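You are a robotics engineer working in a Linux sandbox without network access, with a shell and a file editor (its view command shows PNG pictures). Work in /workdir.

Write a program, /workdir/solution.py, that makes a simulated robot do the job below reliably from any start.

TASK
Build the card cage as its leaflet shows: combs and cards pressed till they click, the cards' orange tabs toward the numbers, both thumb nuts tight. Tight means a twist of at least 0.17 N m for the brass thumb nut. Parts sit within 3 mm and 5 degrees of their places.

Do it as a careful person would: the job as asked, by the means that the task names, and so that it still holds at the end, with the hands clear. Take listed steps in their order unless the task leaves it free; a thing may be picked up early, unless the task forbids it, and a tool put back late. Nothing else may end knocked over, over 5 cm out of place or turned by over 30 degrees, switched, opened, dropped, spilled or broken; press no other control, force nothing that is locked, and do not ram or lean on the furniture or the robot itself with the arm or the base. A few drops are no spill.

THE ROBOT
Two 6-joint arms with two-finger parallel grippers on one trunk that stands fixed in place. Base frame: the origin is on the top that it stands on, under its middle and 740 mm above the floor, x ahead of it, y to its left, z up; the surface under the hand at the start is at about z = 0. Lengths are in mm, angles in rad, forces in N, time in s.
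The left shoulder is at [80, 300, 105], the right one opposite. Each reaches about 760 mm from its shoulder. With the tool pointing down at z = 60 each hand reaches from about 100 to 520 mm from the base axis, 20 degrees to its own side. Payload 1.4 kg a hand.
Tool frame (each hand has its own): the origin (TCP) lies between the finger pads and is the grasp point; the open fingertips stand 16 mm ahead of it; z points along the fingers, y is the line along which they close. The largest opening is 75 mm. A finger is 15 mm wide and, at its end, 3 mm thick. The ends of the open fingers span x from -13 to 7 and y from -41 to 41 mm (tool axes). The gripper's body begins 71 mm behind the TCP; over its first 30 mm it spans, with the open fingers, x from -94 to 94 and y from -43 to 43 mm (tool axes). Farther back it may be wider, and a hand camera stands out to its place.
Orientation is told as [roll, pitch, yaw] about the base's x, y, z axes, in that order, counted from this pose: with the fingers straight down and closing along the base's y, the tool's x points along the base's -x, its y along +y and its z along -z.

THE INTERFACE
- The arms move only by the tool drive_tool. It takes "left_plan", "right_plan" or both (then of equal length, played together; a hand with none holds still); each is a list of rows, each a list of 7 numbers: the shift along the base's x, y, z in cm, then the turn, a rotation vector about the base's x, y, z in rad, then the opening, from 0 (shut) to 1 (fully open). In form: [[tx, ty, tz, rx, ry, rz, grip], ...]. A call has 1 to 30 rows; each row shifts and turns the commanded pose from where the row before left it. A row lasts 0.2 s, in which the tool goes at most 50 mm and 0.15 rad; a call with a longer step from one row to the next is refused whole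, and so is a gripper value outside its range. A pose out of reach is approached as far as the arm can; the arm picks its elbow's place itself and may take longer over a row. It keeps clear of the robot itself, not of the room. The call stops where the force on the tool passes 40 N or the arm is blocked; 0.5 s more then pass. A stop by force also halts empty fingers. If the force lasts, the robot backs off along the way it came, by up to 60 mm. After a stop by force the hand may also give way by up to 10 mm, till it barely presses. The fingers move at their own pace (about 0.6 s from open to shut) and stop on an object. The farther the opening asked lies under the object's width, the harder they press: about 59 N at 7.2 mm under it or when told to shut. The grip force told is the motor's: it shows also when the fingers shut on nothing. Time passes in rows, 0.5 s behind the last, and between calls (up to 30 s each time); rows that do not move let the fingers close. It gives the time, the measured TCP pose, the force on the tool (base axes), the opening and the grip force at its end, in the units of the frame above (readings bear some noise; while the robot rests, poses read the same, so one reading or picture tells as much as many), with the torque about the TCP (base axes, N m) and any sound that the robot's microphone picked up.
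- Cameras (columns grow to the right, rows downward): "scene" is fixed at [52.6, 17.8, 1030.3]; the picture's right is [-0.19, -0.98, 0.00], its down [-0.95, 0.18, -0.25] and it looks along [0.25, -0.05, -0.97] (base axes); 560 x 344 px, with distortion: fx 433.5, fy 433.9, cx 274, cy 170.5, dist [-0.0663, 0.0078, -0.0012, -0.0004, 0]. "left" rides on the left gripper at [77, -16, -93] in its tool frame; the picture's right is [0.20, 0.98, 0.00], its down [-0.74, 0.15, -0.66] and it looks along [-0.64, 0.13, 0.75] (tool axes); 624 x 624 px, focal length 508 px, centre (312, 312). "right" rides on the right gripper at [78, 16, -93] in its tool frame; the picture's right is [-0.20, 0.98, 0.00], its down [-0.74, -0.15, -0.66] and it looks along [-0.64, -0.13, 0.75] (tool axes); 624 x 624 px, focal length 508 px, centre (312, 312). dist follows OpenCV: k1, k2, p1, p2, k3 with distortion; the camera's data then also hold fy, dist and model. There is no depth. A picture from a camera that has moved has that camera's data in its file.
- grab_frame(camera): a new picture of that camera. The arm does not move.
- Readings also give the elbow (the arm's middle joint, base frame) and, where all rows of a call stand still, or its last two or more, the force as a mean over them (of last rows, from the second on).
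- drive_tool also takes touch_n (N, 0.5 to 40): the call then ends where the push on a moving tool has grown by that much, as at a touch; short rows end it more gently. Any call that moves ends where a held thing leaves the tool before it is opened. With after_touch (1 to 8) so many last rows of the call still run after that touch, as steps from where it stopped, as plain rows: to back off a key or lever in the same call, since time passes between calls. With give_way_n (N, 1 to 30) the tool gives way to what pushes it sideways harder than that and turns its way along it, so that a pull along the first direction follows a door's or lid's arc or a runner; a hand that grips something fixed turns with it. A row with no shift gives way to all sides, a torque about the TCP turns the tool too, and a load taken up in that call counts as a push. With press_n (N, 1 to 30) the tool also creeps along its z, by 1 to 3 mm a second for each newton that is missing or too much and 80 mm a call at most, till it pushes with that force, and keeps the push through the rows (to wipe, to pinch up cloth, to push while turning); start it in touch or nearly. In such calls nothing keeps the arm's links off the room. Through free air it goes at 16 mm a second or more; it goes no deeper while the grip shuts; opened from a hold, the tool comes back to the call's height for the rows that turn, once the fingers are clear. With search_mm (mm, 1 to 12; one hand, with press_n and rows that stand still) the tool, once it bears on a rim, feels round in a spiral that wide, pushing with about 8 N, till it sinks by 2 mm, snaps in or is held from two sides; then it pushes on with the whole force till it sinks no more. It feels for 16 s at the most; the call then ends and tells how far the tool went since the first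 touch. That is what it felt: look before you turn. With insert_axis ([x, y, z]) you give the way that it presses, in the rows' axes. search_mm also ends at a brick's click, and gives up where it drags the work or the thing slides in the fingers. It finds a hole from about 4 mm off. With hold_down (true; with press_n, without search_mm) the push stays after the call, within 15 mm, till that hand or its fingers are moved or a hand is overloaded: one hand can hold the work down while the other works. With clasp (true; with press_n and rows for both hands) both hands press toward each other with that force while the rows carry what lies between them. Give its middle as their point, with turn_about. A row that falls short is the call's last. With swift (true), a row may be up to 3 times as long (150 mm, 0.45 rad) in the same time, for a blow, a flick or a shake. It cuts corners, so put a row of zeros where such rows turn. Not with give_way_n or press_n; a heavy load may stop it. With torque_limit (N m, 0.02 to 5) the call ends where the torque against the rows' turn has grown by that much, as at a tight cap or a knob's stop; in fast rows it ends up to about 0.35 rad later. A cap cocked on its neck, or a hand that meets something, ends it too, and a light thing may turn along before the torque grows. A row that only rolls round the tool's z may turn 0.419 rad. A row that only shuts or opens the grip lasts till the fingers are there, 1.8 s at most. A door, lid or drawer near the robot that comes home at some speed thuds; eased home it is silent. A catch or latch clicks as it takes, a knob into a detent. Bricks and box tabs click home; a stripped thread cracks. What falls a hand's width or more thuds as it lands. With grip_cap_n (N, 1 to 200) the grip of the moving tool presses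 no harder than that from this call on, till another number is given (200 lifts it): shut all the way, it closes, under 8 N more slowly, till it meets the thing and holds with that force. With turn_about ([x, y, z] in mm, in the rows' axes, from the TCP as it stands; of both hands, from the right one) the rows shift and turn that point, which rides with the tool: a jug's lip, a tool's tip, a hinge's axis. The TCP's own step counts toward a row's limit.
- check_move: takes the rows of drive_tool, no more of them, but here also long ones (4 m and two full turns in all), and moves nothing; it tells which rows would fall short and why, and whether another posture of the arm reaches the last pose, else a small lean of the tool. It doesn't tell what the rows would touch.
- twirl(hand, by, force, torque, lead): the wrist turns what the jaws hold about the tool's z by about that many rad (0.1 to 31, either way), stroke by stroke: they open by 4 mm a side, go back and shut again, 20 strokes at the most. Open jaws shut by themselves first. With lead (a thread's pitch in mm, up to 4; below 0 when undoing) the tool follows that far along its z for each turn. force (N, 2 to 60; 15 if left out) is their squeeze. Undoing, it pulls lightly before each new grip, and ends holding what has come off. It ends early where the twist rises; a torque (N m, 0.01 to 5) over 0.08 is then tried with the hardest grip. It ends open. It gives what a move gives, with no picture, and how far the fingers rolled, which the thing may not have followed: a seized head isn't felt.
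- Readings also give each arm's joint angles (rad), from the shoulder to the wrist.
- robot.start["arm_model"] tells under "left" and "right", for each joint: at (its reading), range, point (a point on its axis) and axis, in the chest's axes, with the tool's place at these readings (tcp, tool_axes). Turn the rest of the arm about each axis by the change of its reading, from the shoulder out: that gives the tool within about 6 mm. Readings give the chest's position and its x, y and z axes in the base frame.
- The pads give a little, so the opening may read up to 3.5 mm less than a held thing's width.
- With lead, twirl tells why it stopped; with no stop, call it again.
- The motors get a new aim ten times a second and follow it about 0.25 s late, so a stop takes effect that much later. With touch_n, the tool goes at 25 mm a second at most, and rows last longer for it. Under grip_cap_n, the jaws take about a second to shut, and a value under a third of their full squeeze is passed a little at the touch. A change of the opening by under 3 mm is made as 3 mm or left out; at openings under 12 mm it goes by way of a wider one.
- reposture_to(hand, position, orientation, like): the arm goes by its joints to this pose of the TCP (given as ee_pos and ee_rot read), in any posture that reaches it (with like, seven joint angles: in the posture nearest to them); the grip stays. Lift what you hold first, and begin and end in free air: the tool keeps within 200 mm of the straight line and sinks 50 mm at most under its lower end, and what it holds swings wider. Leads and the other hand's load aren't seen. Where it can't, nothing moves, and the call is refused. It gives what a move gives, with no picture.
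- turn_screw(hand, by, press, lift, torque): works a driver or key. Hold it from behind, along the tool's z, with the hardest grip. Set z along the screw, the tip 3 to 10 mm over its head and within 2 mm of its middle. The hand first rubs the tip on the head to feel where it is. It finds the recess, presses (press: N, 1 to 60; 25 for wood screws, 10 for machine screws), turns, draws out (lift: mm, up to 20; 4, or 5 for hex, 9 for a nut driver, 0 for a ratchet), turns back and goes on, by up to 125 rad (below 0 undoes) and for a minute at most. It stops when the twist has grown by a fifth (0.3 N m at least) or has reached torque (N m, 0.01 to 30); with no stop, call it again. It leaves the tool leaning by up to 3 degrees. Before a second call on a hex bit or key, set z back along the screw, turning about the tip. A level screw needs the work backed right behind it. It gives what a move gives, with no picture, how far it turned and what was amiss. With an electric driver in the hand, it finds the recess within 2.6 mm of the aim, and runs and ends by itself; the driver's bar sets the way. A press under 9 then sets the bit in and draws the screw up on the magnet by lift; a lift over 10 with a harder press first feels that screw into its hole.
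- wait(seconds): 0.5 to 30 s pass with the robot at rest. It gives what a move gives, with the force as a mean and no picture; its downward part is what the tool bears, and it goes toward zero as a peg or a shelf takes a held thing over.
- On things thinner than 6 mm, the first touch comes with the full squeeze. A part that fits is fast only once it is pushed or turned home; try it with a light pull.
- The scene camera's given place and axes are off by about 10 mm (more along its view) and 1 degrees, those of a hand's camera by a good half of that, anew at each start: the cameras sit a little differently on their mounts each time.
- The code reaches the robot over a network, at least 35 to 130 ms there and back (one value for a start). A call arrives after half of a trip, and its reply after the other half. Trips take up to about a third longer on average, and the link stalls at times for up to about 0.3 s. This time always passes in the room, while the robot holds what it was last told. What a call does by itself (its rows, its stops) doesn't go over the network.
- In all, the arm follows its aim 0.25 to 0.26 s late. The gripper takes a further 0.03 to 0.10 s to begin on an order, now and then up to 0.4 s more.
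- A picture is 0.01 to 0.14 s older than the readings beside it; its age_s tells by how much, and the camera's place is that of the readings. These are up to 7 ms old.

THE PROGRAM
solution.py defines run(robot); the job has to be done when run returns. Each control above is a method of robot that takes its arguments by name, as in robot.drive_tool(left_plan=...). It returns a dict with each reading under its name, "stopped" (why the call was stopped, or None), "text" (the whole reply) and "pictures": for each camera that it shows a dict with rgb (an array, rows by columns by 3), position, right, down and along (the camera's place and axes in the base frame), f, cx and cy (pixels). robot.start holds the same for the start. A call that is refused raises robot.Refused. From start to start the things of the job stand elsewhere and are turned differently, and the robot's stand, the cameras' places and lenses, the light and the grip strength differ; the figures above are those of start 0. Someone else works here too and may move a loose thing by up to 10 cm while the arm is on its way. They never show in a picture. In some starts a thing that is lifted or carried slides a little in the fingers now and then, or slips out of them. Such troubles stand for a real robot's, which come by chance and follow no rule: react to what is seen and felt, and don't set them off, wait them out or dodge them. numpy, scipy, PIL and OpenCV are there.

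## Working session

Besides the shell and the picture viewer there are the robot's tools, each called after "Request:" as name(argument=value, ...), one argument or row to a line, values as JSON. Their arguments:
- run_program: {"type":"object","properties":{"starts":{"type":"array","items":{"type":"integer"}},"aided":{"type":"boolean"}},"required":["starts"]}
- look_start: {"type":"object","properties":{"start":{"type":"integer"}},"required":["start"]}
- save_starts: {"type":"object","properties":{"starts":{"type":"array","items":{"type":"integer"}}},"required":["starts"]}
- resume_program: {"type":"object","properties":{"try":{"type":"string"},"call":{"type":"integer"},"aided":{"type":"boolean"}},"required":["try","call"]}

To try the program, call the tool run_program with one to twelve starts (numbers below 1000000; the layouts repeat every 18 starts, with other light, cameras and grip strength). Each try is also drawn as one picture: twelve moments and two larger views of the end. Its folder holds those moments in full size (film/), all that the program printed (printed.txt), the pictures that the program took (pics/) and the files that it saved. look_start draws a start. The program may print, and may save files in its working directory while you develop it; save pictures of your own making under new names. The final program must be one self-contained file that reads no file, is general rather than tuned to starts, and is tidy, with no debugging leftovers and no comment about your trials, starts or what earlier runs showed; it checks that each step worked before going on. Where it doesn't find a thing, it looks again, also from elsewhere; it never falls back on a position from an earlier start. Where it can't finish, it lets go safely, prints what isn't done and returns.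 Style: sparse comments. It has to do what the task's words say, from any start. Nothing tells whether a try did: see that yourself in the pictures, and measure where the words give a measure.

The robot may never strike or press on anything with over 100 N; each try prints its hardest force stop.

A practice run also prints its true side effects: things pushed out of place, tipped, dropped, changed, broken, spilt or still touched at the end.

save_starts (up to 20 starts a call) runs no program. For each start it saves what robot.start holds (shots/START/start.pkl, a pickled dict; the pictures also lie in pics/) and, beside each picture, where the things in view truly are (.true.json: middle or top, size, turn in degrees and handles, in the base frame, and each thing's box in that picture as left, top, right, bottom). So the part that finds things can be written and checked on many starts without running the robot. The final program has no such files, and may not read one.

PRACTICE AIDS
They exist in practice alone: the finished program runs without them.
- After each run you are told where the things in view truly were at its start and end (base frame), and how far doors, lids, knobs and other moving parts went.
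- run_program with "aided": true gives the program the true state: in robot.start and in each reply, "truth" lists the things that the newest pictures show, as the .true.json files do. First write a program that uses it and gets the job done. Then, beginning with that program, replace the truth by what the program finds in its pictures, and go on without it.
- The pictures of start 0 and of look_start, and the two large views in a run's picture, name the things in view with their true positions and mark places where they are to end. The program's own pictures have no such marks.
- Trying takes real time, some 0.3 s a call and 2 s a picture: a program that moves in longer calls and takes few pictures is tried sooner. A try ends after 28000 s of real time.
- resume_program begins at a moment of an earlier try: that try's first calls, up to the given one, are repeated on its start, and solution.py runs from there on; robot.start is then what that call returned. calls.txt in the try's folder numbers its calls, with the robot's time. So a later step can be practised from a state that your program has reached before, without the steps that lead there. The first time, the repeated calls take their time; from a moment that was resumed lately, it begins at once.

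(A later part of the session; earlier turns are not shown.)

```bash
cd /workdir; cat lib/k_plan.py lib/i_kinds.py
```

```text
# ---------------------------------------------------------------- planning holds

# An arm with its tool's pose G in a part's frame. The fingers open by `spare` beyond the part's width, and come
# in at G @ askew where they cannot come in squarely.
Hold = collections.namedtuple('Hold', 'cost arm G width spare askew', defaults=[np.eye(4)])
Way = collections.namedtuple('Way', 'cost first meeting last')
APPROACH, LIFT, HAND_OVER = 45, 40, 3.
EDGEWISE = 50  # a wider grip holds a card by its edges
SLANT = .55  # a grip that leans more cocks what it presses
FINGERTIP = np.array([.5, 0, 16])
PAD = box(np.linspace(-5, 6, 6), [0], np.arange(18.5, 4, -1))


def back(tool, by):
    return moved(tool, -by * tool[:3, 2])


def lean(tool):
    return np.arccos(np.clip(-tool[2, 2], -1, 1))


def ease(arm, poses, least=.03):
    """The cost and the postures of some tool poses; None if one is out of reach."""
    qs = []
    for M in poses:
        qs.append(arm.solve(M))
        if leeway(qs[-1]) < least:
            return None
    return .03 / (min(map(leeway, qs)) + .02) + .1 * qs[0][5] ** 2 + .3 * qs[0][4] ** 2, qs


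def tightness(room):
    return 4 / max(room, .1) ** 1.2


def room_for(arm, part, qs, width):
    return arm.clearance(qs, width, ignore=[part], other=(PARK[arm.other.side], 75))[:, 0].min()


def best_hold(arm, part, M, grasp, rise, spares, askew=np.eye(4)):
    """The best way for an arm to hold a part at M by a grasp, under any of the part's likenesses; or None."""
    options, best = [], None
    for like in part.kind.likes:
        tool = M @ like @ grasp.G @ askew
        if tool[2, 2] < -.3 and (way := ease(arm, [tool, moved(tool, rise * UP), back(tool, APPROACH)])):
            unlike = [norm(gap(tool, missed) / (60, 60, 60, 1, 1, 1)) for by, missed in part.misses if by is arm]
            options.append((way[0] + 1.5 * ramp(np.array(unlike), 1.2, .3).sum(), way[1], like @ grasp.G))
    for cost, qs, G in sorted(options, key=first):
        for spare in spares:
            if best and best.cost <= cost + tightness(spare / 2 + 1):
                break
            balls = carried(M @ G @ askew, hand_balls(grasp.width + spare))
            if (balls[:, 2] - balls[:, 3]).min() > .2 and room_for(arm, part, qs[:1], grasp.width + spare) > 1:
                room = room_for(arm, part, [*qs, (qs[0] + qs[2]) / 2], grasp.width + spare)
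                room = min(room, *(room_for(arm, part, qs[:1], grasp.width + k * spare) + 2 for k in (0, .5)))
                berth = arm.berth(qs[0], grasp.width + spare, (PARK[arm.other.side], 75))
                total = cost + tightness(min(room, spare / 2 + 1)) + 1.5 * ramp(berth, 36, 8)
                if room > 1 and (not best or total < best.cost):
                    best = Hold(total, arm, G, grasp.width, spare, askew)
    return best and best._replace(cost=best.cost + grasp.cost)


def stand_of(cell, part):
    return next((thing for thing in cell.things if thing.name == 'stand' and norm(gap(thing.M, part.M)[:3]) < 10), None)


def rise(cell, part):
    """How far a part has to be lifted to be free."""
    x, y, z = np.abs(at(inv(cell.cage.M), part.M[:3, 3]))
    pinned = part.kind is PILLARS and x < 5 and abs(y - STUD_Y) < 5
    return max(LIFT, (STUD_TOP + 12 - z) * pinned)


def bite(shape, G, width):
    """How far both pads reach over the faces that they are to hold."""
    reaches = []
    for side in (Y, -Y):
        touch, foul = (shape.contains(at(G, PAD + side * (width / 2 + beyond))) for beyond in (-.6, 1.5))
        if foul.any() or not touch.any() or abs(PAD[touch, 0].mean() - FINGERTIP[0]) > 3:
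            return -np.inf
        reaches.append(FINGERTIP[2] - PAD[touch, 2].min())
    return min(reaches)


def improvised(part, count):
    """Grasps varied at random, each with a skew; the soundest first."""
    bases, options = [*part.kind.grasps, *part.kind.makeshifts], []
    for k in RNG.integers(len(bases), size=count):
        cost, G, width = bases[k]
        slide, depth, pitch, skew = RNG.normal(0, (14, 9, .4, .4)) * RNG.random(4) ** (1, 1, .5, .7)
        G = G @ T(p=[slide, 0, -abs(depth)]) @ pivot(Ry(pitch), FINGERTIP)
        askew = pivot(Rx(skew), np.array([0, -np.sign(skew) * width / 2, 13]))
        if abs(skew) < .7 and any((part.M @ like @ G @ askew)[2, 2] < -.3 for like in part.kind.likes):
            reach = bite(part.shape, G, width) + 6 * (width > EDGEWISE)
            cost += 1.5 * pitch ** 2 + 5 * skew ** 2 + 6 * ramp(reach, 10, 3) ** 2
            cost += RNG.random() * (.2 + len(part.misses))
            if width > EDGEWISE:
                G, askew = G @ askew, np.eye(4)
            if reach > 4:
                options.append((Grasp(cost, G, width), askew))
    return sorted(options, key=lambda option: option[0].cost)


def ways_to_take(cell, part, effort=1):
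    """Holds by which a part can be picked up, the best first; where no usual one is good, it improvises."""
    def holds(grasp, askew=np.eye(4)):
        spares = [spare for spare in (24, 14, 11, 8) if 25 * abs(askew[2, 1]) + 5 < spare < 75 - grasp.width]
        return filter(None, (best_hold(arm, part, part.M, grasp, height, spares, askew) for arm in cell.arms))

    options, height, loose = list(part.kind.grasps), rise(cell, part), not stand_of(cell, part)
    if loose:
        options += part.kind.makeshifts
        tips = box([0], (-30, 30), [16])
        options += [grasp for grasp in part.kind.skims if at(part.M @ grasp.G, tips)[:, 2].max() < 8]
    ways = [hold for grasp in options for hold in holds(grasp)]
    if loose and min(map(first, ways), default=np.inf) > 2.5 - .5 * len(part.misses):
        for grasp, askew in improvised(part, effort * 12000 // len(part.kind.likes)):
            if len(ways) < 20 or grasp.cost < sorted(map(first, ways))[10]:
                ways += holds(grasp, askew)
    return sorted(ways, key=first)[:60]


def paths_out(cell, part):
    """Paths, as shifts, along which a fallen part can slide to roomy places; the most promising first."""
    steps = np.arange(-32, 33) * 8.
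    shifts = box(steps, steps, [0])
    points = at(part.M, np.vstack([part.shape.balls[::3, :3], part.shape.skin[0][::3]]))
    loose = [thing for thing in cell.things if thing.kind is NUTS and not thing.done]
    boxes = cell.boxes([part, *loose])
    nuts = [(nut.M @ M, half) for nut in loose if nut is not part for M, half in NUT.bulk]

    def rooms(points, boxes):
        return np.array([box_distances(np.c_[point + shifts, np.full(len(shifts), 3)], boxes) for point in points])

    def rubs(boxes):
        room = rooms(points + 4 * UP, boxes)
        return np.maximum(np.minimum(room[:, [len(shifts) // 2]], 0) - room - .5, 0).max(0)

    room = rooms(np.minimum(points, [np.inf, np.inf, 4]), boxes + nuts).min(0)
    toll = 1 + 6 * rubs(boxes) + (.4 * rubs(nuts) if nuts else 0) + ramp(room, 15, 0)
    toll += sum(40 * ramp(norm((part.centre + shifts - snag)[:, :2]), 16, 8) for snag in part.snags)
    toll *= RNG.uniform(.8, 1.2, len(toll))
    links = cKDTree(shifts).sparse_distance_matrix(cKDTree(shifts), 12).tocsr().multiply(toll)
    costs, before = dijkstra(links, indices=len(shifts) // 2, return_predecessors=True)
    costs += 600 * ramp(room, 4, -4) - 5 * np.minimum(room, 30) + 1e4 * (norm(shifts) < 20)
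    costs += 600 * ramp(rooms([part.centre * (1, 1, 0) + 130 * UP], boxes)[0], 70, 30)
    reach = norm(np.abs(part.centre + shifts)[:, :2] - (80, 300))
    costs += 5 * np.maximum(np.abs(reach - 310) - 90, 0)
    for _ in range(50):
        path = [costs.argmin()]
        costs[norm(shifts - shifts[path[0]]) < 20] = np.inf
        for _ in range(100):
            path += [before[path[-1]]] * int(before[path[-1]] >= 0)
        yield shifts[path[::-1]]


def way_to_drag(cell, part):
    """An arm and the tool poses through which its shut fingers, pressed on a part, draw it into the open; or None."""
    def promise(path):
        M, flat = part.M, min((rest @ like for rest in part.kind.lies for like in part.kind.likes),
                              key=lambda N: -N[2, :3] @ part.M[2, :3])
        flat = T(Rz(gap(M, flat)[5])) @ flat
        part.M = moved(flat, (part.centre + path[-1] - at(flat, part.shape.middle)) * (1, 1, 0))
        cost, part.M = min(map(first, ways_to_take(cell, part, 0)), default=9), M
        return cost < 3

    paths, starts, options = list(paths_out(cell, part)), [], []
    path = next(filter(promise, paths), paths[0])
    for point in at(part.M, RNG.permutation(part.shape.skin[0])[:20]):
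        spot = point + (part.centre - point) * min(1, .1 + 12 / norm(part.centre - point)) + 200 * UP
        drop, covered = (cast(things, spot, -UP[None])[0][0] for things in ([(part.shape, part.M)], cell.scenery(part)))
        for arm in cell.arms * 70 * int(drop < covered):
            turn, tilt, roll = RNG.uniform((-PI, 0, -PI), (PI, .95, PI))
            tool = T(Rz(turn) @ DOWN @ Ry(tilt) @ Rz(roll), spot - (drop - 3) * UP) @ T(p=-FINGERTIP)
            if (way := ease(arm, [tool, moved(tool, LIFT * UP)])) and (room := room_for(arm, part, way[1], 0)) > 1:
                lever = norm((spot - part.centre)[:2])
                cost = way[0] + lean(tool) + tightness(room) + .02 * lever / (1 + len(part.snags))
                starts.append((cost + .3 * len(part.snags) * RNG.random(), arm, tool))
    for cost, arm, tool in sorted(starts, key=first)[:80]:
        def free(M):
            way = ease(arm, [M, moved(M, LIFT * UP)])
            return way and room_for(arm, part, way[1], 0) > 1

        tools = list(itertools.takewhile(free, (moved(tool, shift) for shift in path)))
        options += [(cost - 8 * len(tools) / len(path), arm, tools)] * (len(tools) > 2)
        if len(tools) == len(path):
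            break
    return min(options, key=first)[1:] if options else None


@functools.cache
def meeting_poses(side):
    places = RNG.uniform((170, -150, 150), (340, 150, 320), (8000, 3))
    poses = map(T, Rotation.random(8000, RNG).as_matrix(), places)
    return [(slack, M) for M in poses if (slack := leeway(ik(side, M))) > .12]


def meeting(part, giver, taker):
    """A posture of the giver in which the other arm can take a part over, and that arm's hold; or None."""
    def hand(hold, G, away):
        return carried(back(G, away), hand_balls(hold.width + 20))

    def apart(G, stages):
        return min(ball_distance(hand(giver, giver.G, a), hand(taker, G, b)) for a, b in stages)

    options = [(apart(G, [(0, 0)]), G) for G in (like @ taker.G for like in part.kind.likes)]
    for room, G in sorted(options, key=first, reverse=True)[:2]:
        if room < 7 or apart(G, [(0, 20), (0, APPROACH), (20, 0), (APPROACH, 0)]) < 7:
            continue
        step = inv(giver.G) @ G
        ranked = []
        for slack, M in meeting_poses(giver.arm.side):
            if (theirs := leeway(ik(taker.arm.side, M @ step))) > .1:
                upward, fall = (M @ step @ taker.arm.mount)[2, 2], (M[0, 3] + M[2, 3]) / 1500
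                ranked.append((min(slack, theirs) - .15 * upward - fall + .3 * len(part.misses) * RNG.random(), M))
        for _, M in sorted(ranked, key=first, reverse=True)[:20]:
            mine, theirs = (ease(hold.arm, [N, back(N, APPROACH)], .1) for hold, N in ((giver, M), (taker, M @ step)))
            if not mine or not theirs:
                continue
            a, b = mine[1][0], theirs[1][0]
            alone = giver.arm.clearance(mine[1], giver.width, (part.shape, giver.G), [part], (PARK[taker.arm.side], 75))
            rooms = [taker.arm.clearance(theirs[1], taker.width + 20, None, [part], (a, giver.width), 60).min(),
                     giver.arm.clearance(mine[1], giver.width + 20, None, [part], (b, taker.width), 60).min()]
            if alone.min() > 20 and min(rooms) > 6:
                return a, taker._replace(G=G, spare=20)
    return None


def first_holds(cell, part):
    arm = cell.holder(part)
    return [arm.hold._replace(cost=0, G=arm.G)] if arm else ways_to_take(cell, part)


def plan(cell, part, starts, goal):
    """The cheapest way of a part from one of some holds to a pose, with at most two hand-overs; or None."""
    def ending(arm, grasp):
        hold = best_hold(arm, part, goal, grasp, part.kind.stages[0][0] + 10, (12, 7))
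        slanting = hold and part.kind.clicks and lean(goal @ hold.G) > SLANT
        return hold._replace(cost=hold.cost + .5 + 6 * part.started) if slanting else hold

    def met(a, b):
        key = a.arm, id(a.G), id(b.G)
        if key not in known:
            known[key] = meeting(part, a, b)
        return known[key]

    known = {}
    ways = [(a.cost + b.cost, [a, b]) for a in starts if (b := ending(a.arm, Grasp(0, a.G, a.width)))]
    if starts and min(map(first, ways), default=np.inf) > HAND_OVER + starts[0].cost:
        ends = sorted(filter(None, (ending(arm, grasp) for arm in cell.arms for grasp in part.kind.grasps)), key=first)
        ways += [(a.cost + HAND_OVER + b.cost, [a, b, b]) for a in starts for b in ends if a.arm is not b.arm]
        for arm in cell.arms:
            ways += [(a.cost + 2 * HAND_OVER + grasp.cost + b.cost, [a, Hold(0, arm.other, *grasp[1:], 20), b, b])
                     for a in [a for a in starts if a.arm is arm][:12] for grasp in part.kind.grasps
                     for b in [b for b in ends if b.arm is arm][:12]]
    for cost, holds in sorted(ways, key=first):
        if all(met(a, b) for a, b in zip(holds[:-2], holds[1:])):
            return Way(cost, holds[0], met(*holds[:2]) if len(holds) > 2 else None, holds[-1])
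    return None


def free_places(cell, part, rests):
    """Poses for a part that rests on the bare table in one of some ways, the roomiest and handiest first."""
    boxes = cell.boxes([part])
    poses = [T(Rz(turn), spot) @ rest for spot in box(np.arange(160, 350, 20), np.arange(-300, 200, 20), [0])
             for rest in rests for turn in ([0] if part.kind is NUTS else turns(4))]
    rooms = [box_distances(carried(M, part.shape.balls[::3]), boxes).min() for M in poses]
    ranked = [(.1 * norm(M[:2, 3] - (270, -100)) - min(room, 45), M) for M, room in zip(poses, rooms) if room > 12]
    return [M for _, M in sorted(ranked, key=first)[:60]]


def hemmed_in(cell, part):
    """Whether a part would be hard to pick up beside the built cage."""
    things = cell.things
    cell.things = [thing for thing in things if thing.kind in (None, TRAYS, RESTS, NUTS)]
    cell.things += [Thing(name, shape, cell.cage.M @ seat) for name, shape, kind, seat in STEPS if kind is not NUTS]
    cost = min(map(first, ways_to_take(cell, part)), default=np.inf)
    cell.things = things
    return cost


def turning_holds(cell, nut):
    """The holds, all round a nut on its stud, through which one arm can best turn it clockwise."""
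    options = []
    for arm, grasp in itertools.product(cell.arms, NUTS.grasps):
        holds = []
        for turn in -turns(48):
            G = T(Rz(turn)) @ grasp.G
            way = ease(arm, [nut.M @ G, moved(nut.M @ G, 8 * UP), back(nut.M @ G, 25)], .07)
            free = way and room_for(arm, nut, way[1][:1], grasp.width + 12) > 2
            holds.append(Hold(way[0] + grasp.cost, arm, G, grasp.width, 12) if free else None)
        for k, n in itertools.product(range(48), (4, 6, 8, 11, 14, 17)):
            run = (holds + holds)[k:k + n]
            if all(run) and ease(arm, [back(nut.M @ run[0].G, APPROACH)]):
                options.append((np.mean([hold.cost for hold in run]) + 10 / n, run))
    if not options:
        raise Trouble('no arm can turn it')
    return min(options, key=first)[1]


# ---------------------------------------------------------------- kinds of parts

X, Y = np.eye(3)[:2]
Grasp = collections.namedtuple('Grasp', 'cost G width')


def grasps(width, points, closings, approach, pitches, cost=0., depth=16):
    """Tool poses in a part's frame: each point lies `depth` ahead of the TCP, with the tool pitched about it."""
    found = []
    for (k, point), closing, pitch in itertools.product(enumerate(points), closings, pitches):
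        R = np.array([np.cross(closing, approach), closing, approach]).T @ Ry(pitch)
        G = T(R, point - depth * R[:, 2] - 6.5 * abs(np.sin(pitch)) * approach * (depth > 15))
        found.append(Grasp(cost + .1 * k + 2 * (pitch - pitches[0]) ** 2, G, width))
    return found


def edge_grasps(depth):
    """Grasps of a card by its upper and lower edge, with the fingertips reaching so far past its plane."""
    return [grasp for s in (1, -1) for width, places in ((63, (-4, -20, 12)), (55.7, (33, -37))) for grasp in
            grasps(width, box(places, [s * depth], [63 - width / 2]), [UP, -UP], s * Y, (0, -.15, .15, -.35), .8)]


def turns(n, span=2 * PI):
    return np.arange(n) * span / n


def likes(n, height=None):
    """The moves that take a part into itself: n turns, and turning it over if its height is given."""
    upright = [T(Rz(a)) for a in turns(n)]
    return upright + [M @ T(Rx(PI), [0, 0, height]) for M in upright if height]


@dataclasses.dataclass(eq=False)
class Kind:
    """What the parts of one kind share. Heights count from the seat."""
    rests: list  # ways to rest at the start: pose and turns
    doubt: np.ndarray = dataclasses.field(default_factory=lambda: spread([4, 4, 1.], [.015, .015, .05]))
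    stand: Shape = None
    lies: list = ()  # steady poses on the bare table
    likes: list = None
    grasps: list = None
    makeshifts: list = ()  # grasps only for picking it up after a fall
    skims: list = ()  # grasps only for picking it off the bare table
    stages: tuple = ()  # heights at which it is lined up, and how closely
    caught: float = 0.  # below this height it is on its way into the seat
    seated: float = 2.2  # below this height it has arrived
    play: float = 3.  # farther beside its seat than this, it stands on the rim
    points: tuple = ((0, 0, 0),)  # what has to meet the cage
    clicks: bool = False


PITCHES = (-.2, -.35, -.05, -.5, .12, -.65, .3, -.8)
FEW = (-.2, -.5, .12, -.75)
COMB_ON_SIDE = T(Ry(PI / 2), [-17.6, 0, 6])
COMBS = Kind(
    [(T(), turns(60, PI)), (COMB_ON_SIDE, turns(120))], lies=[T(), COMB_ON_SIDE], likes=likes(2),
    grasps=grasps(12, box([0], (0, 14, -14, 42, -42), [18]), [X], -UP, PITCHES)
    + grasps(35.2, box([-4.4], (14, -14, 42, -42, 70, -70, 91, -91), [17.6]), [UP, -UP], -X, FEW)
    + grasps(12, box([0], (42, -42, 14, -14, 70, -70), [16]), [X], UP, FEW, .3),
    makeshifts=grasps(12, box([0], (70, -70, 91, -91), [22]), [X], -UP, FEW, .5),
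    stages=((15, 1.2),), caught=7, seated=3, points=((0, PIN_Y, 0), (0, -PIN_Y, 0)), clicks=True)
CARD_KIND = Kind(
    [(T(p=[0, 0, 5]), turns(48))], stand=HOLDER, lies=[T(Rx(PI / 2), [0, 31, 4]), T(Rx(-PI / 2), [0, -31, 2])],
    likes=likes(1),
    grasps=grasps(1.6, box((-2, -14, 12, 26), [0], [45]), [Y, -Y], -UP, PITCHES)
    + grasps(1.6, box([31], [0], (30, 42)), [Y, -Y], -X, FEW, .5),
    makeshifts=grasps(1.6, box([-31], [0], (38, 24)), [Y, -Y], X, FEW, .5)
    + grasps(1.6, box((-4, -20, 12), [0], [12]), [Y, -Y], UP, FEW, .5) + edge_grasps(5),
    skims=edge_grasps(-1),
    stages=((27, 1.5), (10, 1.)), caught=7.5, seated=3, play=1.5, points=((-40, 0, 7), (40, 0, 7)), clicks=True)
PILLARS = Kind(
    [(T(p=[0, 0, 4]), [0])], stand=PEG, lies=[T()], likes=likes(24, 68.3),
    grasps=grasps(15, box([0], [0], (42, 52, 30)), [Y], -UP, (-.5, -.7, -.9, -1.1), depth=8)
    + grasps(15, box([-5.7], [0], (34, 50, 18)), [Y], -X, (-.2, -.5, .2, .5), .5),
    stages=((90, 1.),), caught=79)
BARS = Kind(
    [(T(p=[0, 0, 6]), turns(60, PI))], spread([4, 4, 4.], [.1, .1, .04]), lies=[T()], likes=likes(2),
    grasps=grasps(20, box([0], (14, -14, 42, -42), [1.6]), [X], -UP, PITCHES)
    + grasps(20, box([0], (42, -42, 70, -70), [6.6]), [X], UP, FEW, .3),
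    makeshifts=grasps(20, box([0], (70, -70, 100, -100), [1.6]), [X], -UP, FEW, .5)
    + grasps(8.2, box([-4], (14, -14, 42, -42, 70, -70), [4.1]), [UP, -UP], -X, FEW, .5),
    stages=((22, 1.2),), caught=12, seated=2.5, points=((0, STUD_Y, 0), (0, -STUD_Y, 0)))
NUTS = Kind(
    [(T(), [0])], lies=[T()], likes=likes(24), grasps=grasps(24.8, box([0], [0], [3]), [Y], -UP, (*PITCHES, .45, .6)),
    makeshifts=grasps(24.8, box([0], [0], [3, 5]), [Y], -UP, (-.2, .7, .76, .85))[1:]
    + grasps(24.8, box([0], [0], [11]), [Y], UP, FEW) + grasps(24.8, box([-7], [0], [8.5]), [Y], -X, (0, -.5, .5)),
    stages=((13.5, 1.),), caught=7.5, seated=7.5)
TRAYS, RESTS = Kind([(T(), turns(9, PI / 2))]), Kind([(T(), turns(12, PI))])

# The leaflet's steps: name, shape, kind and seat.
STEPS = ([('comb', COMB, COMBS, T(p=[x, 0, 0])) for x in (PIN_X, -PIN_X)]
         + [(name + ' card', CARD[name], CARD_KIND, T(p=[0, (3 - k) * PITCH, 5.9])) for k, name in enumerate(CARDS)]
         + [('pillar', PILLAR, PILLARS, T(p=[0, y, 0])) for y in (STUD_Y, -STUD_Y)]
         + [('bar', BAR, BARS, T(p=[0, 0, 68.3]))]
         + [('nut', NUT, NUTS, T(p=[0, y, 76.5])) for y in (STUD_Y, -STUD_Y)])
```

```bash
cd /workdir; cat lib/l_handle.py
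```

```text
# ---------------------------------------------------------------- handling parts

IN_HAND = spread([2.5, .7, 2.5], [.02, .04, .02])
SLID = spread([9, 1, 7], [.03, .15, .03])
AT_REST = spread([3, 3, 1.5], [.02, .02, .03])
CREEP = spread([.4, .1, .4], [.002, .005, .002])


def watch(cell, *arms):
    """Looks at the part in work with some arms' cameras; tells whether any saw it."""
    return any([cell.sight(cell.observe(arm), cell.part) for arm in arms])


def slid_to(shape, M, tool, views, others):
    """Where a held shape shows clearly better than at M, having slid or swung between the pads; or None."""
    (found, missed), rivals = tally(shape, M, views, others), lengthwise(shape, M)
    if found <= 3 * missed + 10:
        closing, axes = tool[:3, 1], np.kron(np.eye(2), tool[:3, :3])
        starts = [moved(M, by * unit(closing * closing[2] - UP)) for by in (0, 10, 20, 30)]
        starts += [pivot(rotv(by * closing), at(tool, FINGERTIP / 2)) @ M for by in (.25, -.25, .5, -.5)]
        doubt = axes @ spread([4, .7, 4], [.02, .1, .02]) @ axes.T
        rivals += [refine(shape, N, doubt, views, others)[1] for N in starts]
    return better(shape, M, rivals, views, others)


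def lose(cell, part):
    for arm in cell.arms:
        arm.held = None
    cell.things.remove(part)
    cell.part = None
    raise Trouble('the %s is not where it was' % part.name)


def inspect(cell, points, arms):
    """Close views of some points, from several sides."""
    middle, views = points.mean(0), []
    for arm in sorted(arms, key=lambda arm: -middle[1] * SIGN[arm.side]):
        while len(views) < 3 and (view := cell.glance(arm, points, 140 + norm(points - middle).max(), views)):
            views.append(view)
    return views


def seek(cell, part):
    """Looks for a part round its last known place, and then all over the table."""
    cell.things, cell.part = [thing for thing in cell.things if thing is not part], None
    for arm in cell.arms:
        arm.park()
        arm.open(75)
    low, high = patch(cell, y=(-365, 420))
    rounds, views, best = [((low, high), 3), ((low, high), 5)], [], (0, None)
    size = norm(part.shape.high - part.shape.low) / 2

    def around(M, reach):
        middle = np.clip(at(M, part.shape.middle)[:2], low, high)
        return np.maximum(middle - reach, low), np.minimum(middle + reach, high)

    if part.M is not None:
        rounds = [(around(part.M, size + 70), 2), (around(part.M, size + 150), 3)] + rounds
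    for k, (corners, times) in enumerate(rounds):
        quality, M = hunt(cell, part, cell.scan(*corners, times, views), *corners)
        if quality > .25:
            views += inspect(cell, at(M, part.shape.balls[::4, :3]), cell.arms)
            best = max(best, hunt(cell, part, views, *around(M, size + 40), hints=[M]), key=first)
        if best[0] > .66 - .08 * k:
            sunk = max(0, -at(best[1], part.shape.corners)[:, 2].min())
            part.M, part.fresh, part.doubtful = moved(best[1], sunk * UP), True, True
            return cell.add(part)
    raise Trouble('the %s is nowhere to be seen' % part.name)


def examine(cell, part):
    """Holds a part up before the other hand's camera, to find anew how it sits in the fingers."""
    arm, part.doubtful = cell.holder(part), False
    arm.other.park()
    arm.other.open(75)
    arm.move(ik(arm.side, T(Rz(-.6 * SIGN[arm.side]) @ DOWN @ Ry(-.6), [250, 110 * SIGN[arm.side], 230])))
    views = [cell.observe(arm), *inspect(cell, at(part.M, part.shape.balls[::4, :3]), [arm.other])]
    reach = norm(part.shape.high - part.shape.low) / 2 + 25
    low, high = part.centre - reach, part.centre + reach
    quality, M = hunt(cell, part, views, low[:2], high[:2], np.arange(low[2], high[2], 4))
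    pads = np.array([[*at(arm.tool, FINGERTIP / 2), 0]])
    if quality > .5 and box_distances(pads, [(M @ N, half) for N, half in part.shape.bulk]) < 12:
        if better(part.shape, part.M, [M], views, cell.scenery(part)) is not None:
            relabel(arm, inv(M) @ arm.tool)
    cell.focus(part, IN_HAND)
    locate(cell, arm)


def drag(cell, part):
    """Presses shut fingers on a fallen part and draws it toward the open table; tells whether there was a way to."""
    way = None if stand_of(cell, part) else way_to_drag(cell, part)
    if not way:
        return False
    arm, tools = way
    arm.other.park()
    arm.open(0)
    arm.move(arm.solve(moved(tools[0], LIFT * UP)))
    planned = part.centre
    cell.focus(part, AT_REST)
    watch(cell, arm)
    tools = [moved(tool, part.centre - planned) for tool in tools]
    arm.glide(moved(tools[0], 10 * UP))
    arm.settle(moved(tools[0], 10 * UP))
    if arm.glide(moved(tools[0], -10 * UP), 2, touch_n=5)['stopped']:
        for _ in range(2):
            arm.push(8, at(arm.tool, FINGERTIP))
    height, swept = gap(arm.tool, tools[0])[2], []
    for tool in tools[3::3] + tools[-1:] * 2:
        stopped = arm.glide(moved(tool, height * UP), 5, touch_n=16)['stopped']
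        swept.append(moved(part.M, gap(arm.tool, tools[0])[:3] * (1, 1, 0)))
        if stopped:
            break
    for _ in range(3):
        arm.push(0, at(arm.tool, FINGERTIP))
    arm.glide(moved(arm.tool, LIFT * UP))
    boxes = [(M @ N, half) for M in swept for N, half in part.shape.bulk]
    shifted = [part] + [thing for thing in cell.things if thing.kind is NUTS and thing is not part and not thing.done
                        and box_distances(np.array([[*thing.centre, 0]]), boxes) < 18]
    course = [part.centre + gap(tool, tools[0])[:3] for tool in tools]
    part.M, part.misses = swept[len(swept) // 2], []
    for thing in shifted:
        seek(cell, thing)
    part.snags += course[norm(course - part.centre).argmin() + 2:][:1]
    return True


def gripping(arm, hold):
    return max(.2, hold.width - 5) < arm.width < hold.width + 5


def check_grip(cell, arm):
    if not gripping(arm, arm.hold):
        lose(cell, arm.held)


def locate(cell, *eyes):
    """Finds anew how a held part sits between the fingers."""
    part, arm = cell.part, cell.holder(cell.part)
    check_grip(cell, arm)
    cell.cov[PART, PART] += CREEP
    views = [cell.observe(eye) for eye in eyes]
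    if (M := slid_to(part.shape, part.M, arm.tool, views, cell.scenery(part))) is not None:
        relabel(arm, inv(M) @ arm.tool)
        cell.focus(part, IN_HAND)
    views.sort(key=lambda view: -np.subtract(*tally(part.shape, part.M, [view], cell.scenery(part))))
    if any([cell.sight(view, part) for view in views]):
        return True
    cell.focus(part, IN_HAND)
    return any([cell.sight(view, part) for view in views])


def reach_for(cell, part, hold):
    """Brings open fingers round a part, guided by their camera, and shuts them."""
    arm, stand, planned = hold.arm, stand_of(cell, part), part.M

    def goal(away=0):
        return back(part.M @ hold.G @ hold.askew, away)

    def advance(away, step):
        stopped = arm.glide(goal(away), step, touch_n=12)['stopped']
        if stopped and gap(goal(away), arm.tool)[:3] @ arm.tool[:3, 2] > 2.5:
            raise Trouble('the hand met something')

    part.misses.append((arm, goal()))
    arm.open(hold.width + hold.spare)
    arm.move(arm.solve(goal(APPROACH)))
    if cell.holder(part):
        cell.forget(arm.slack, spread(4, .012))
    else:
        cell.focus(part, AT_REST)
    shown = cell.shown(arm.camera(arm.q), at(part.M, part.shape.balls[:, :3]), cell.scenery(part) + arm.covers())
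    trusted, part.fresh = part.fresh or cell.holder(part) or shown.mean() < .3, False
    seen = cell.sight(view := cell.observe(arm), part)
    if seen and not trusted:
        seen = better(part.shape, part.M, lengthwise(part.shape, part.M), [view], cell.scenery(part)) is None
    if not (seen or trusted) or not cell.holder(part) and norm(gap(part.M, planned)[:3]) > 12:
        lose(cell, part)
    if stand:
        stand.M = part.M
    advance(18, 5)
    arm.settle(goal(18))
    if not (watch(cell, arm) or seen) and cell.holder(part) and len(part.misses) < 3:
        raise Trouble('the other hand does not see the %s' % part.name)
    arm.settle(goal(18), 1)
    advance(1.5, 4)
    arm.settle(goal(), 1, tries=2)
    if hold.width > EDGEWISE and arm.glide(goal(-8), 1.5, touch_n=6)['stopped']:
        for _ in range(2):
            arm.push(6, at(arm.tool, FINGERTIP))
    arm.shut(25 if hold.width > EDGEWISE else 200)


def seize(cell, part, hold):
    arm = hold.arm
    arm.other.park()
    reach_for(cell, part, hold)
    if not gripping(arm, hold):
        lose(cell, part)
    deeper = at(inv(part.M @ hold.G), arm.tool[:3, 3])[2] * (hold.width > EDGEWISE)
    arm.held, arm.hold, arm.G, part.home = part, hold, hold.G @ T(p=deeper * UP), part.M
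    cell.focus(part, IN_HAND)


def take(cell, part, hold):
    arm, height = hold.arm, rise(cell, part)
    seize(cell, part, hold)
    part.clicked = False
    arm.glide(moved(arm.tool, 12 * UP), 3)
    arm.glide(moved(arm.tool, (height - 12) * UP))
    locate(cell, arm)
    part.misses, part.snags, part.tries = [], [], 0


def let_go(arm, spare):
    arm.held = None
    arm.open(arm.hold.width + spare)
    withdraw(arm, APPROACH)


def withdraw(arm, by):
    """Backs the fingers off as far as the arm can, up to some length."""
    for length in (by, by * .7, by * .4):
        if ease(arm, [back(arm.tool, length)], -.02):
            arm.glide(back(arm.tool, 10), 3)
            arm.glide(back(arm.tool, length - 10))
            return


def hand_over(cell, part, q, hold):
    giver, taker = cell.holder(part), hold.arm
    taker.park()
    giver.move(q)
    locate(cell, giver)
    reach_for(cell, part, hold)
    if not gripping(taker, hold):
        raise Trouble('the other hand missed the %s' % part.name)
    taker.held, taker.hold, taker.G, part.misses = part, hold, hold.G, []
    let_go(giver, 20)
    giver.park()
    cell.focus(part, IN_HAND)
    locate(cell, taker)


def relabel(arm, G):
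    """Counts a held part as the likeness of itself that G holds."""
    arm.G, arm.held.M = G, arm.tool @ inv(G)


def relax(arm, force=3):
    """Leaves just a light, straight push on a held part."""
    for _ in range(4):
        arm.push(force, arm.held.centre)
        if norm(arm.force - force * UP) < 5:
            break


def set_down(cell, part, starts, preferred=()):
    """Puts a part on the open table, picking it up first if need be: in a steady pose, or else as it comes."""
    def ending(hold, place):
        return best_hold(hold.arm, part, place, Grasp(0, hold.G, hold.width), LIFT, (14, 8))

    starts = (starts or ways_to_take(cell, part, 2))[:4]
    if not starts:
        cell.things.remove(part)  # it may lie otherwise than it seemed
        raise Trouble('no hand gets at the %s' % part.name)
    steady = [*preferred, *free_places(cell, part, part.kind.lies)]
    if not cell.holder(part):
        take(cell, part, next((hold for place in steady for hold in starts if ending(hold, place)), starts[0]))
    hold, = first_holds(cell, part)
    arm, M = hold.arm, T(DOWN @ Ry(-.2)) @ inv(hold.G)
    lowest = min(at(M, part.shape.corners)[:, 2].min(), -19)
    rough = free_places(cell, part, [moved(M, -at(M, part.shape.middle) * (1, 1, 0) - lowest * UP)])
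    for k, place in enumerate(steady + rough):
        if end := ending(hold, place):
            break
    else:
        raise Trouble('no place for the %s' % part.name)
    relabel(arm, end.G)
    arm.move(arm.solve(moved(place, 30 * UP) @ arm.G))
    locate(cell, arm)
    arm.settle(moved(place, 20 * UP) @ arm.G)
    arm.glide(moved(place, -3 * UP) @ arm.G, 3, touch_n=7)
    relax(arm)
    let_go(arm, end.spare)
    part.M, part.hemmed = T(place[:3, :3], [*part.M[:2, 3], place[2, 3]]), None
    if k >= len(steady):
        seek(cell, part)


def fetch(cell, part, goal):
    """Gets a part into a hand that can put it at a goal; gives that arm."""
    for _ in range(10):
        arm = cell.holder(part)
        if arm and part.doubtful:
            examine(cell, part)
        starts, dear = first_holds(cell, part), 6 - 1.5 * len(part.misses)
        if part.kind is NUTS:  # it tips over when dragged
            starts, dear = starts or ways_to_take(cell, part, len(NUTS.likes)), np.inf
        if not arm and all(hold.cost > dear for hold in starts) and drag(cell, part):
            continue
        way = None if arm and part.tries > 2 else plan(cell, part, starts, goal)
        if not way:
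            set_down(cell, part, starts)
        elif not arm:
            take(cell, part, way.first)
        elif way.meeting:
            hand_over(cell, part, *way.meeting)
        else:
            relabel(arm, way.last.G)
            arm.hold = way.last
            return arm
    raise Trouble('no hold on the %s will do' % part.name)


def recover(cell):
    """Frees both hands after a mishap."""
    for arm in cell.arms:
        if arm.held and not gripping(arm, arm.hold):
            with contextlib.suppress(Trouble):
                lose(cell, arm.held)
    for arm in sorted(cell.arms, key=lambda arm: bool(arm.held)):
        with contextlib.suppress(Trouble):
            if arm.held:
                arm.held.doubtful = True
                for _ in range(6):
                    if arm.clearance([arm.q], load=arm.load).min() < 10:
                        arm.glide(moved(arm.tool, 20 * UP), 4, touch_n=20)
            elif arm.clearance([arm.q]).min() < 12:
                if not arm.grip:
                    arm.open(arm.width + 10)
                withdraw(arm, APPROACH)
```

```bash
cd /workdir; cat lib/m_job.py; sed -n 1,146p lib/a_base.py
```

```text
# ---------------------------------------------------------------- the job

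FORCES = (10, 16, 22, 26, 30, 34, 37, 40, 46)
TIGHT, LEAD = .3, .8


def offset(part, goal):
    """How far a part is beside a goal, and how far above it."""
    d = at(inv(goal) @ part.M, part.kind.points) - part.kind.points
    return norm(d[:, :2]).max(), d[:, 2].mean()


def seated(part, goal):
    """Whether a part is home in its seat; counts it as the likeness nearest to it."""
    part.M = min((part.M @ like for like in part.kind.likes), key=lambda M: norm(gap(M, goal)[3:]))
    beside, above = offset(part, goal)
    upright = part.M[:3, 2] @ goal[:3, 2] > np.cos(.1)
    return beside < 3 and above < part.kind.seated and upright and part.clicked >= part.kind.clicks


def second_eye(cell, arm, part, goal, tools):
    """Sets the other arm's camera to watch a part and its seat from the side; gives the arms that see them."""
    def alike(C, q):
        return 2 * abs(C[:3, 2] @ mine) + 2 * (part.tries - 1) * RNG.random()

    corners, mine = box(*zip(part.shape.low, part.shape.high)), arm.camera(arm.q)[:3, 2]
    rim = at(cell.cage.M, box((-48, 48), (-108, 108), [36]))
    points = np.vstack([at(part.M, corners), at(goal, corners[1::2]), rim])
    aimed = cell.aim(arm.other, points, 200, alike, ignore=[part], passing=[arm.solve(tool) for tool in tools])
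    return [arm.other, arm] if aimed else [arm]


def follow(cell, eyes):
    if not locate(cell, *eyes):
        raise Trouble('the %s is not to be seen in the hand' % cell.part.name)


def line_up(cell, eyes, goal, within):
    arm = eyes[-1]
    for k in range(7):
        beside, above = offset(arm.held, goal)
        if beside < within * (1 + k / 8) and abs(above) < 2.2:
            return
        arm.glide(goal @ arm.G, 4, **({'touch_n': 10} if above > 5 else {}))
        arm.settle(goal @ arm.G, .6, at(inv(arm.G), arm.held.kind.points), 3)
        follow(cell, eyes)
    raise Trouble('the %s does not line up' % arm.held.name)


def enter(cell, eyes, goal):
    """Lowers a held part into its seat, centring it again where it meets a rim; tells whether it got in."""
    arm, part, misses = eyes[-1], cell.part, 0
    for _ in range(8):
        height = max(-3, offset(part, goal)[1] - 32)
        arm.glide(moved(goal, height * UP) @ arm.G, 2.5, touch_n=8)
        follow(cell, eyes)
        beside, above = offset(part, goal)
        if above > part.kind.caught or beside > part.kind.play:
            misses += 1
            if misses == 3:
                return False
            arm.settle(moved(goal, (above - .3) * UP) @ arm.G, .5, at(inv(arm.G), part.kind.points), 3)
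        elif above < 7.5:
            break
    return offset(part, goal)[1] < part.kind.caught


def press(arm):
    """Pushes a held part down ever harder, till it clicks; a first, slanting grip only starts it."""
    part = arm.held
    for force in FORCES[:1] if lean(arm.tool) > SLANT and not part.started else FORCES:
        if part.clicked or arm.push(force, at(part.M, np.mean(part.kind.points, 0)))['stopped']:
            break


def release(cell, eyes, goal):
    """Lets go of the part in work and looks where it stays."""
    arm, part = eyes[-1], cell.part
    relax(arm)
    let_go(arm, arm.hold.spare)
    views, others = [cell.observe(eye) for eye in eyes], cell.scenery(part)
    poses = [goal] + [moved(goal, max(0, offset(part, goal)[1]) * UP)] * (not part.clicked)
    part.M = max(poses, key=lambda M: np.subtract(*tally(part.shape, M, views, others)))
    for doubt in (spread(1.5, .015), spread(4, .08)):
        cell.focus(part, doubt)
        if any([cell.sight(view, part) for view in views]) or part.clicked:
            return
    lose(cell, part)


def insert(cell, arm, goal):
    """Carries a held part to its seat, puts it in, lets go and checks it."""
    part, kind = arm.held, arm.held.kind
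    hover = moved(goal, (kind.stages[0][0] + 10) * UP)
    arm.other.park()
    arm.other.open(75)
    arm.move(arm.solve(hover @ arm.G))
    eyes = second_eye(cell, arm, part, goal, [goal @ arm.G, back(goal @ arm.G, APPROACH)])
    cell.focus(part, SLID)
    follow(cell, eyes)
    room = room_for(arm, part, [arm.solve(moved(goal, 2 * UP) @ arm.G)], arm.width)
    if room < .5 or not ease(arm, [goal @ arm.G, hover @ arm.G], 0):
        raise Trouble('the %s has slid in the fingers' % part.name)
    for attempt in range(4):
        aim = moved(goal, RNG.normal(0, .3 * attempt, 3) * (1, 1, 0))
        for height, within in kind.stages[-1 if attempt else 0:]:
            line_up(cell, eyes, moved(aim, height * UP), within)
        if enter(cell, eyes, aim):
            break
        arm.glide(moved(arm.tool, 5 * UP), 3)
    else:
        raise Trouble('the %s does not go in' % part.name)
    if kind.clicks:
        press(arm)
    else:
        relax(arm, 7)
    release(cell, eyes, goal)


def stroke(arm, nut, holds, hard):
    """Turns a nut briskly under a light grip, or slowly to the full twist; tells whether the twist ended it."""
    G = holds[0].G
    arm.settle(nut.M @ G, 1)
    arm.shut(200 if hard else 12)
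    if not gripping(arm, holds[0]):
        raise Trouble('the fingers missed the nut')
    start, span = arm.tool @ inv(G), (len(holds) - 1) * 2 * PI / 48
    angles = np.linspace(0, min(span, .6), 30) if hard else np.linspace(0, span, len(holds))
    qs = [arm.solve(moved(start, -(LEAD * a / 2 / PI + .5) * UP) @ T(Rz(-a)) @ G) for a in angles]
    ended = arm.play(qs, torque_limit=TIGHT if hard else .12)['stopped'] or hard and arm.torque @ UP > TIGHT
    arm.open(holds[0].width + 10)
    return bool(ended)


def tighten(cell, nut, goal):
    """Runs a nut down its stud till it is snug, and then tightens it till it twice withstands the full twist."""
    nut.M = moved(goal, offset(nut, goal)[1] * UP)
    holds = turning_holds(cell, nut)
    arm, ended = holds[0].arm, 0
    arm.hold = holds[0]
    arm.other.park()
    arm.open(holds[0].width + 12)
    arm.move(arm.solve(back(nut.M @ holds[0].G, APPROACH)))
    cell.observe(arm)
    arm.glide(back(nut.M @ holds[0].G, 18))
    for k in range(30 + 600 // len(holds)):
        if k % 3 == 0 or ended == 1:
            cell.focus(nut, spread([.5, .5, 1.5], .005))
            watch(cell, arm)
            nut.M = moved(goal, max(0, offset(nut, goal)[1]) * UP)
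        ended = ended + 1 if stroke(arm, nut, holds, ended > 0) else 0
        if ended == 3:
            break
        behind = [hold for hold in holds if gap(arm.tool, nut.M @ hold.G)[5] < .05]
        arm.play([arm.solve(nut.M @ hold.G) for hold in holds[len(behind) - 1::-1]])
    withdraw(arm, APPROACH)
    if ended < 3 or offset(nut, goal)[1] > 2.5:
        raise Trouble('the nut does not get tight')


def choose(cell, spares, goals):
    """The one of some like parts that had best go in first."""
    def cost(order):
        places, total = [part.M for part in order], 0
        for part, goal in zip(order, goals):
            way = plan(cell, part, first_holds(cell, part), goal)
            total, part.M = total + (way.cost if way else 20), goal
        for part, M in zip(order, places):
            part.M = M
        return total

    known = [part for part in spares if part in cell.things]
    return min(itertools.permutations(known), key=cost)[0] if len(known) > 1 else (known or spares)[0]


def rescue_nuts(cell):
    """Moves nuts into the open that the growing cage would shut in."""
    for nut in [thing for thing in cell.things if thing.kind is NUTS]:
        if nut.hemmed is None:
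            nut.hemmed = hemmed_in(cell, nut)
        if nut.hemmed > 3 and (starts := [hold for hold in first_holds(cell, nut) if hold.cost < nut.hemmed - 1]):
            set_down(cell, nut, starts)


def persist(cell, action, attempts=10):
    for left in range(attempts)[::-1]:
        try:
            return action()
        except (Trouble, cell.robot.Refused) as trouble:
            recover(cell)
            if not left:
                raise Trouble(trouble) from None
            print('trying again:', trouble)


def fit(cell, part, goal):
    """Gets a part into its seat, from wherever it is."""
    if part not in cell.things:
        seek(cell, part)
        if seated(part, goal):
            return
    arm = fetch(cell, part, goal)
    part.tries += 1
    insert(cell, arm, goal)
    part.started = True
    if not seated(part, goal):
        raise Trouble('the %s is not home yet' % part.name)


def do_step(cell, parts, k):
    name, shape, kind, seat = STEPS[k]
    if kind in (COMBS, CARD_KIND):
        with contextlib.suppress(Trouble):
            persist(cell, lambda: rescue_nuts(cell), 3)
    goals = [cell.cage.M @ step[3] for step in STEPS[k:] if step[0] == name]
    part = choose(cell, [part for part in parts if part.name == name and not part.done], goals)
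    persist(cell, lambda: fit(cell, part, goals[0]))
    if kind is NUTS:
        persist(cell, lambda: tighten(cell, part, goals[0]), 3)
    part.M, part.done, cell.part = goals[0], True, None
    if kind is COMBS:
        cell.things.remove(part)
        cell.cage.shape = cell.cage.shape.joined(shape, seat)


def run(robot):
    cell, k = Cell(robot), 0
    try:
        parts = explore(cell)
        for k in range(len(STEPS)):
            do_step(cell, parts, k)
    except (Trouble, robot.Refused) as trouble:
        print('Stopped: %s. Not done: %s.' % (trouble, ', '.join(step[0] for step in STEPS[k:])))
    for arm in cell.arms:
        with contextlib.suppress(Trouble, robot.Refused):
            if arm.held:
                set_down(cell, arm.held, first_holds(cell, arm.held), [arm.held.home])
        with contextlib.suppress(Trouble, robot.Refused):
            arm.park()
"""Builds the card cage: two combs, seven cards, two pillars, the bar and two thumb nuts."""
import collections
import contextlib
import dataclasses
import functools
import itertools
import operator

import cv2
import numpy as np
from scipy.sparse.csgraph import dijkstra
from scipy.spatial import ConvexHull, cKDTree
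from scipy.spatial.transform import Rotation

PI = np.pi
UP = np.array([0., 0., 1.])
RNG = np.random.default_rng(1)
first = operator.itemgetter(0)


class Trouble(Exception):
    """A step did not work out."""


class NoWay(Trouble):
    """No free way leads to a posture."""


# ---------------------------------------------------------------- geometry

def Rx(a):
    c, s = np.cos(a), np.sin(a)
    return np.array([[1, 0, 0], [0, c, -s], [0, s, c]])


def Ry(a):
    c, s = np.cos(a), np.sin(a)
    return np.array([[c, 0, s], [0, 1, 0], [-s, 0, c]])


def Rz(a):
    c, s = np.cos(a), np.sin(a)
    return np.array([[c, -s, 0], [s, c, 0], [0, 0, 1]])


def T(R=np.eye(3), p=(0, 0, 0)):
    M = np.eye(4)
    M[:3, :3], M[:3, 3] = R, p
    return M


def inv(M):
    return T(M[:3, :3].T, -M[:3, :3].T @ M[:3, 3])


def at(M, X):
    return np.asarray(X, float) @ M[:3, :3].T + M[:3, 3]


def moved(M, d):
    return T(M[:3, :3], M[:3, 3] + d)


def pivot(R, point):
    """A turn about a point."""
    return T(R, point - R @ point)


def rotv(w):
    return Rotation.from_rotvec(w).as_matrix()


def nudge(M, d):
    """M shifted by d[:3] and turned about its own origin by d[3:]."""
    return T(rotv(d[3:]) @ M[:3, :3], M[:3, 3] + d[:3])


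def gap(A, B):
    """The nudge that takes B to A."""
    return np.r_[A[:3, 3] - B[:3, 3], Rotation.from_matrix(A[:3, :3] @ B[:3, :3].T).as_rotvec()]


def norm(v):
    return np.linalg.norm(v, axis=-1)


def unit(v):
    return v / (norm(v)[..., None] + 1e-12)


def ramp(x, a, b):
    return np.clip((x - a) / (b - a), 0, 1)


def spread(mm, rad):
    return np.diag(np.r_[np.ones(3) * mm, np.ones(3) * rad] ** 2)


# ---------------------------------------------------------------- kinematics

SIGN = {'left': 1, 'right': -1}
DOWN = np.diag([-1., 1, -1])
FLANGE, TCP = Ry(PI / 2), np.array([166.3, 0, -44])
LOW = np.array([-2.5, -1.535, -1.1, -1.535, -1.42, -2.059])
HIGH = np.array([2.5, 2.059, 1.483, 1.535, 1.42, 2.059])


def chain(side, q):
    """The places of shoulder, elbow, forearm root and both wrist joints, and the tool's pose."""
    R = Rz(q[0])
    shoulder = np.array([60, 300 * SIGN[side], 105.]) + 20 * R[:, 0]
    R = R @ Ry(q[1])
    elbow = shoulder + 264 * R[:, 2]
    R = R @ Ry(q[2])
    root = elbow + R @ [40, 0, 60]
    wrist = root + 205 * R[:, 0]
    R = R @ Ry(q[3])
    swivel = wrist + 74 * R[:, 0]
    R = R @ Rz(q[4]) @ Rx(q[5])
    return np.array([shoulder, elbow, root, wrist, swivel]), T(R @ FLANGE, swivel + R @ TCP)


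def fk(side, q):
    return chain(side, q)[1]


def ik(side, M):
    """Joint angles for a tool pose; beyond their limits where it is out of reach."""
    R = M[:3, :3] @ FLANGE.T
    w = M[:3, 3] - R @ TCP - [60, 300 * SIGN[side], 105.]
    q1 = np.arctan2(w[1], w[0])
    Q = Rz(-q1) @ R
    pitch = np.arctan2(-Q[2, 0], Q[0, 0])
    r, z = np.hypot(w[0], w[1]) - 20 - 74 * np.cos(pitch), w[2] + 74 * np.sin(pitch)
    upper, fore, d = 264., np.hypot(245, 60), np.clip(np.hypot(r, z), 20, 516)
    q2 = np.arctan2(r, z) - np.arccos((upper ** 2 + d ** 2 - fore ** 2) / (2 * upper * d))
    q3 = PI / 2 + np.arctan2(60, 245) - np.arccos((upper ** 2 + fore ** 2 - d ** 2) / (2 * upper * fore))
    return np.array([q1, q2, q3, pitch - q2 - q3, np.arcsin(np.clip(Q[1, 0], -1, 1)), np.arctan2(-Q[1, 2], Q[1, 1])])


def leeway(q):
    """How far joint angles stay from their limits, and the wrist from the shoulder's axis."""
    out = 20 + 264 * np.sin(q[1]) + 245 * np.cos(q[1] + q[2]) + 60 * np.sin(q[1] + q[2]) + 74 * np.cos(q[1:4].sum())
    return min(np.min(q - LOW), np.min(HIGH - q), (out - 70) / 300)
```

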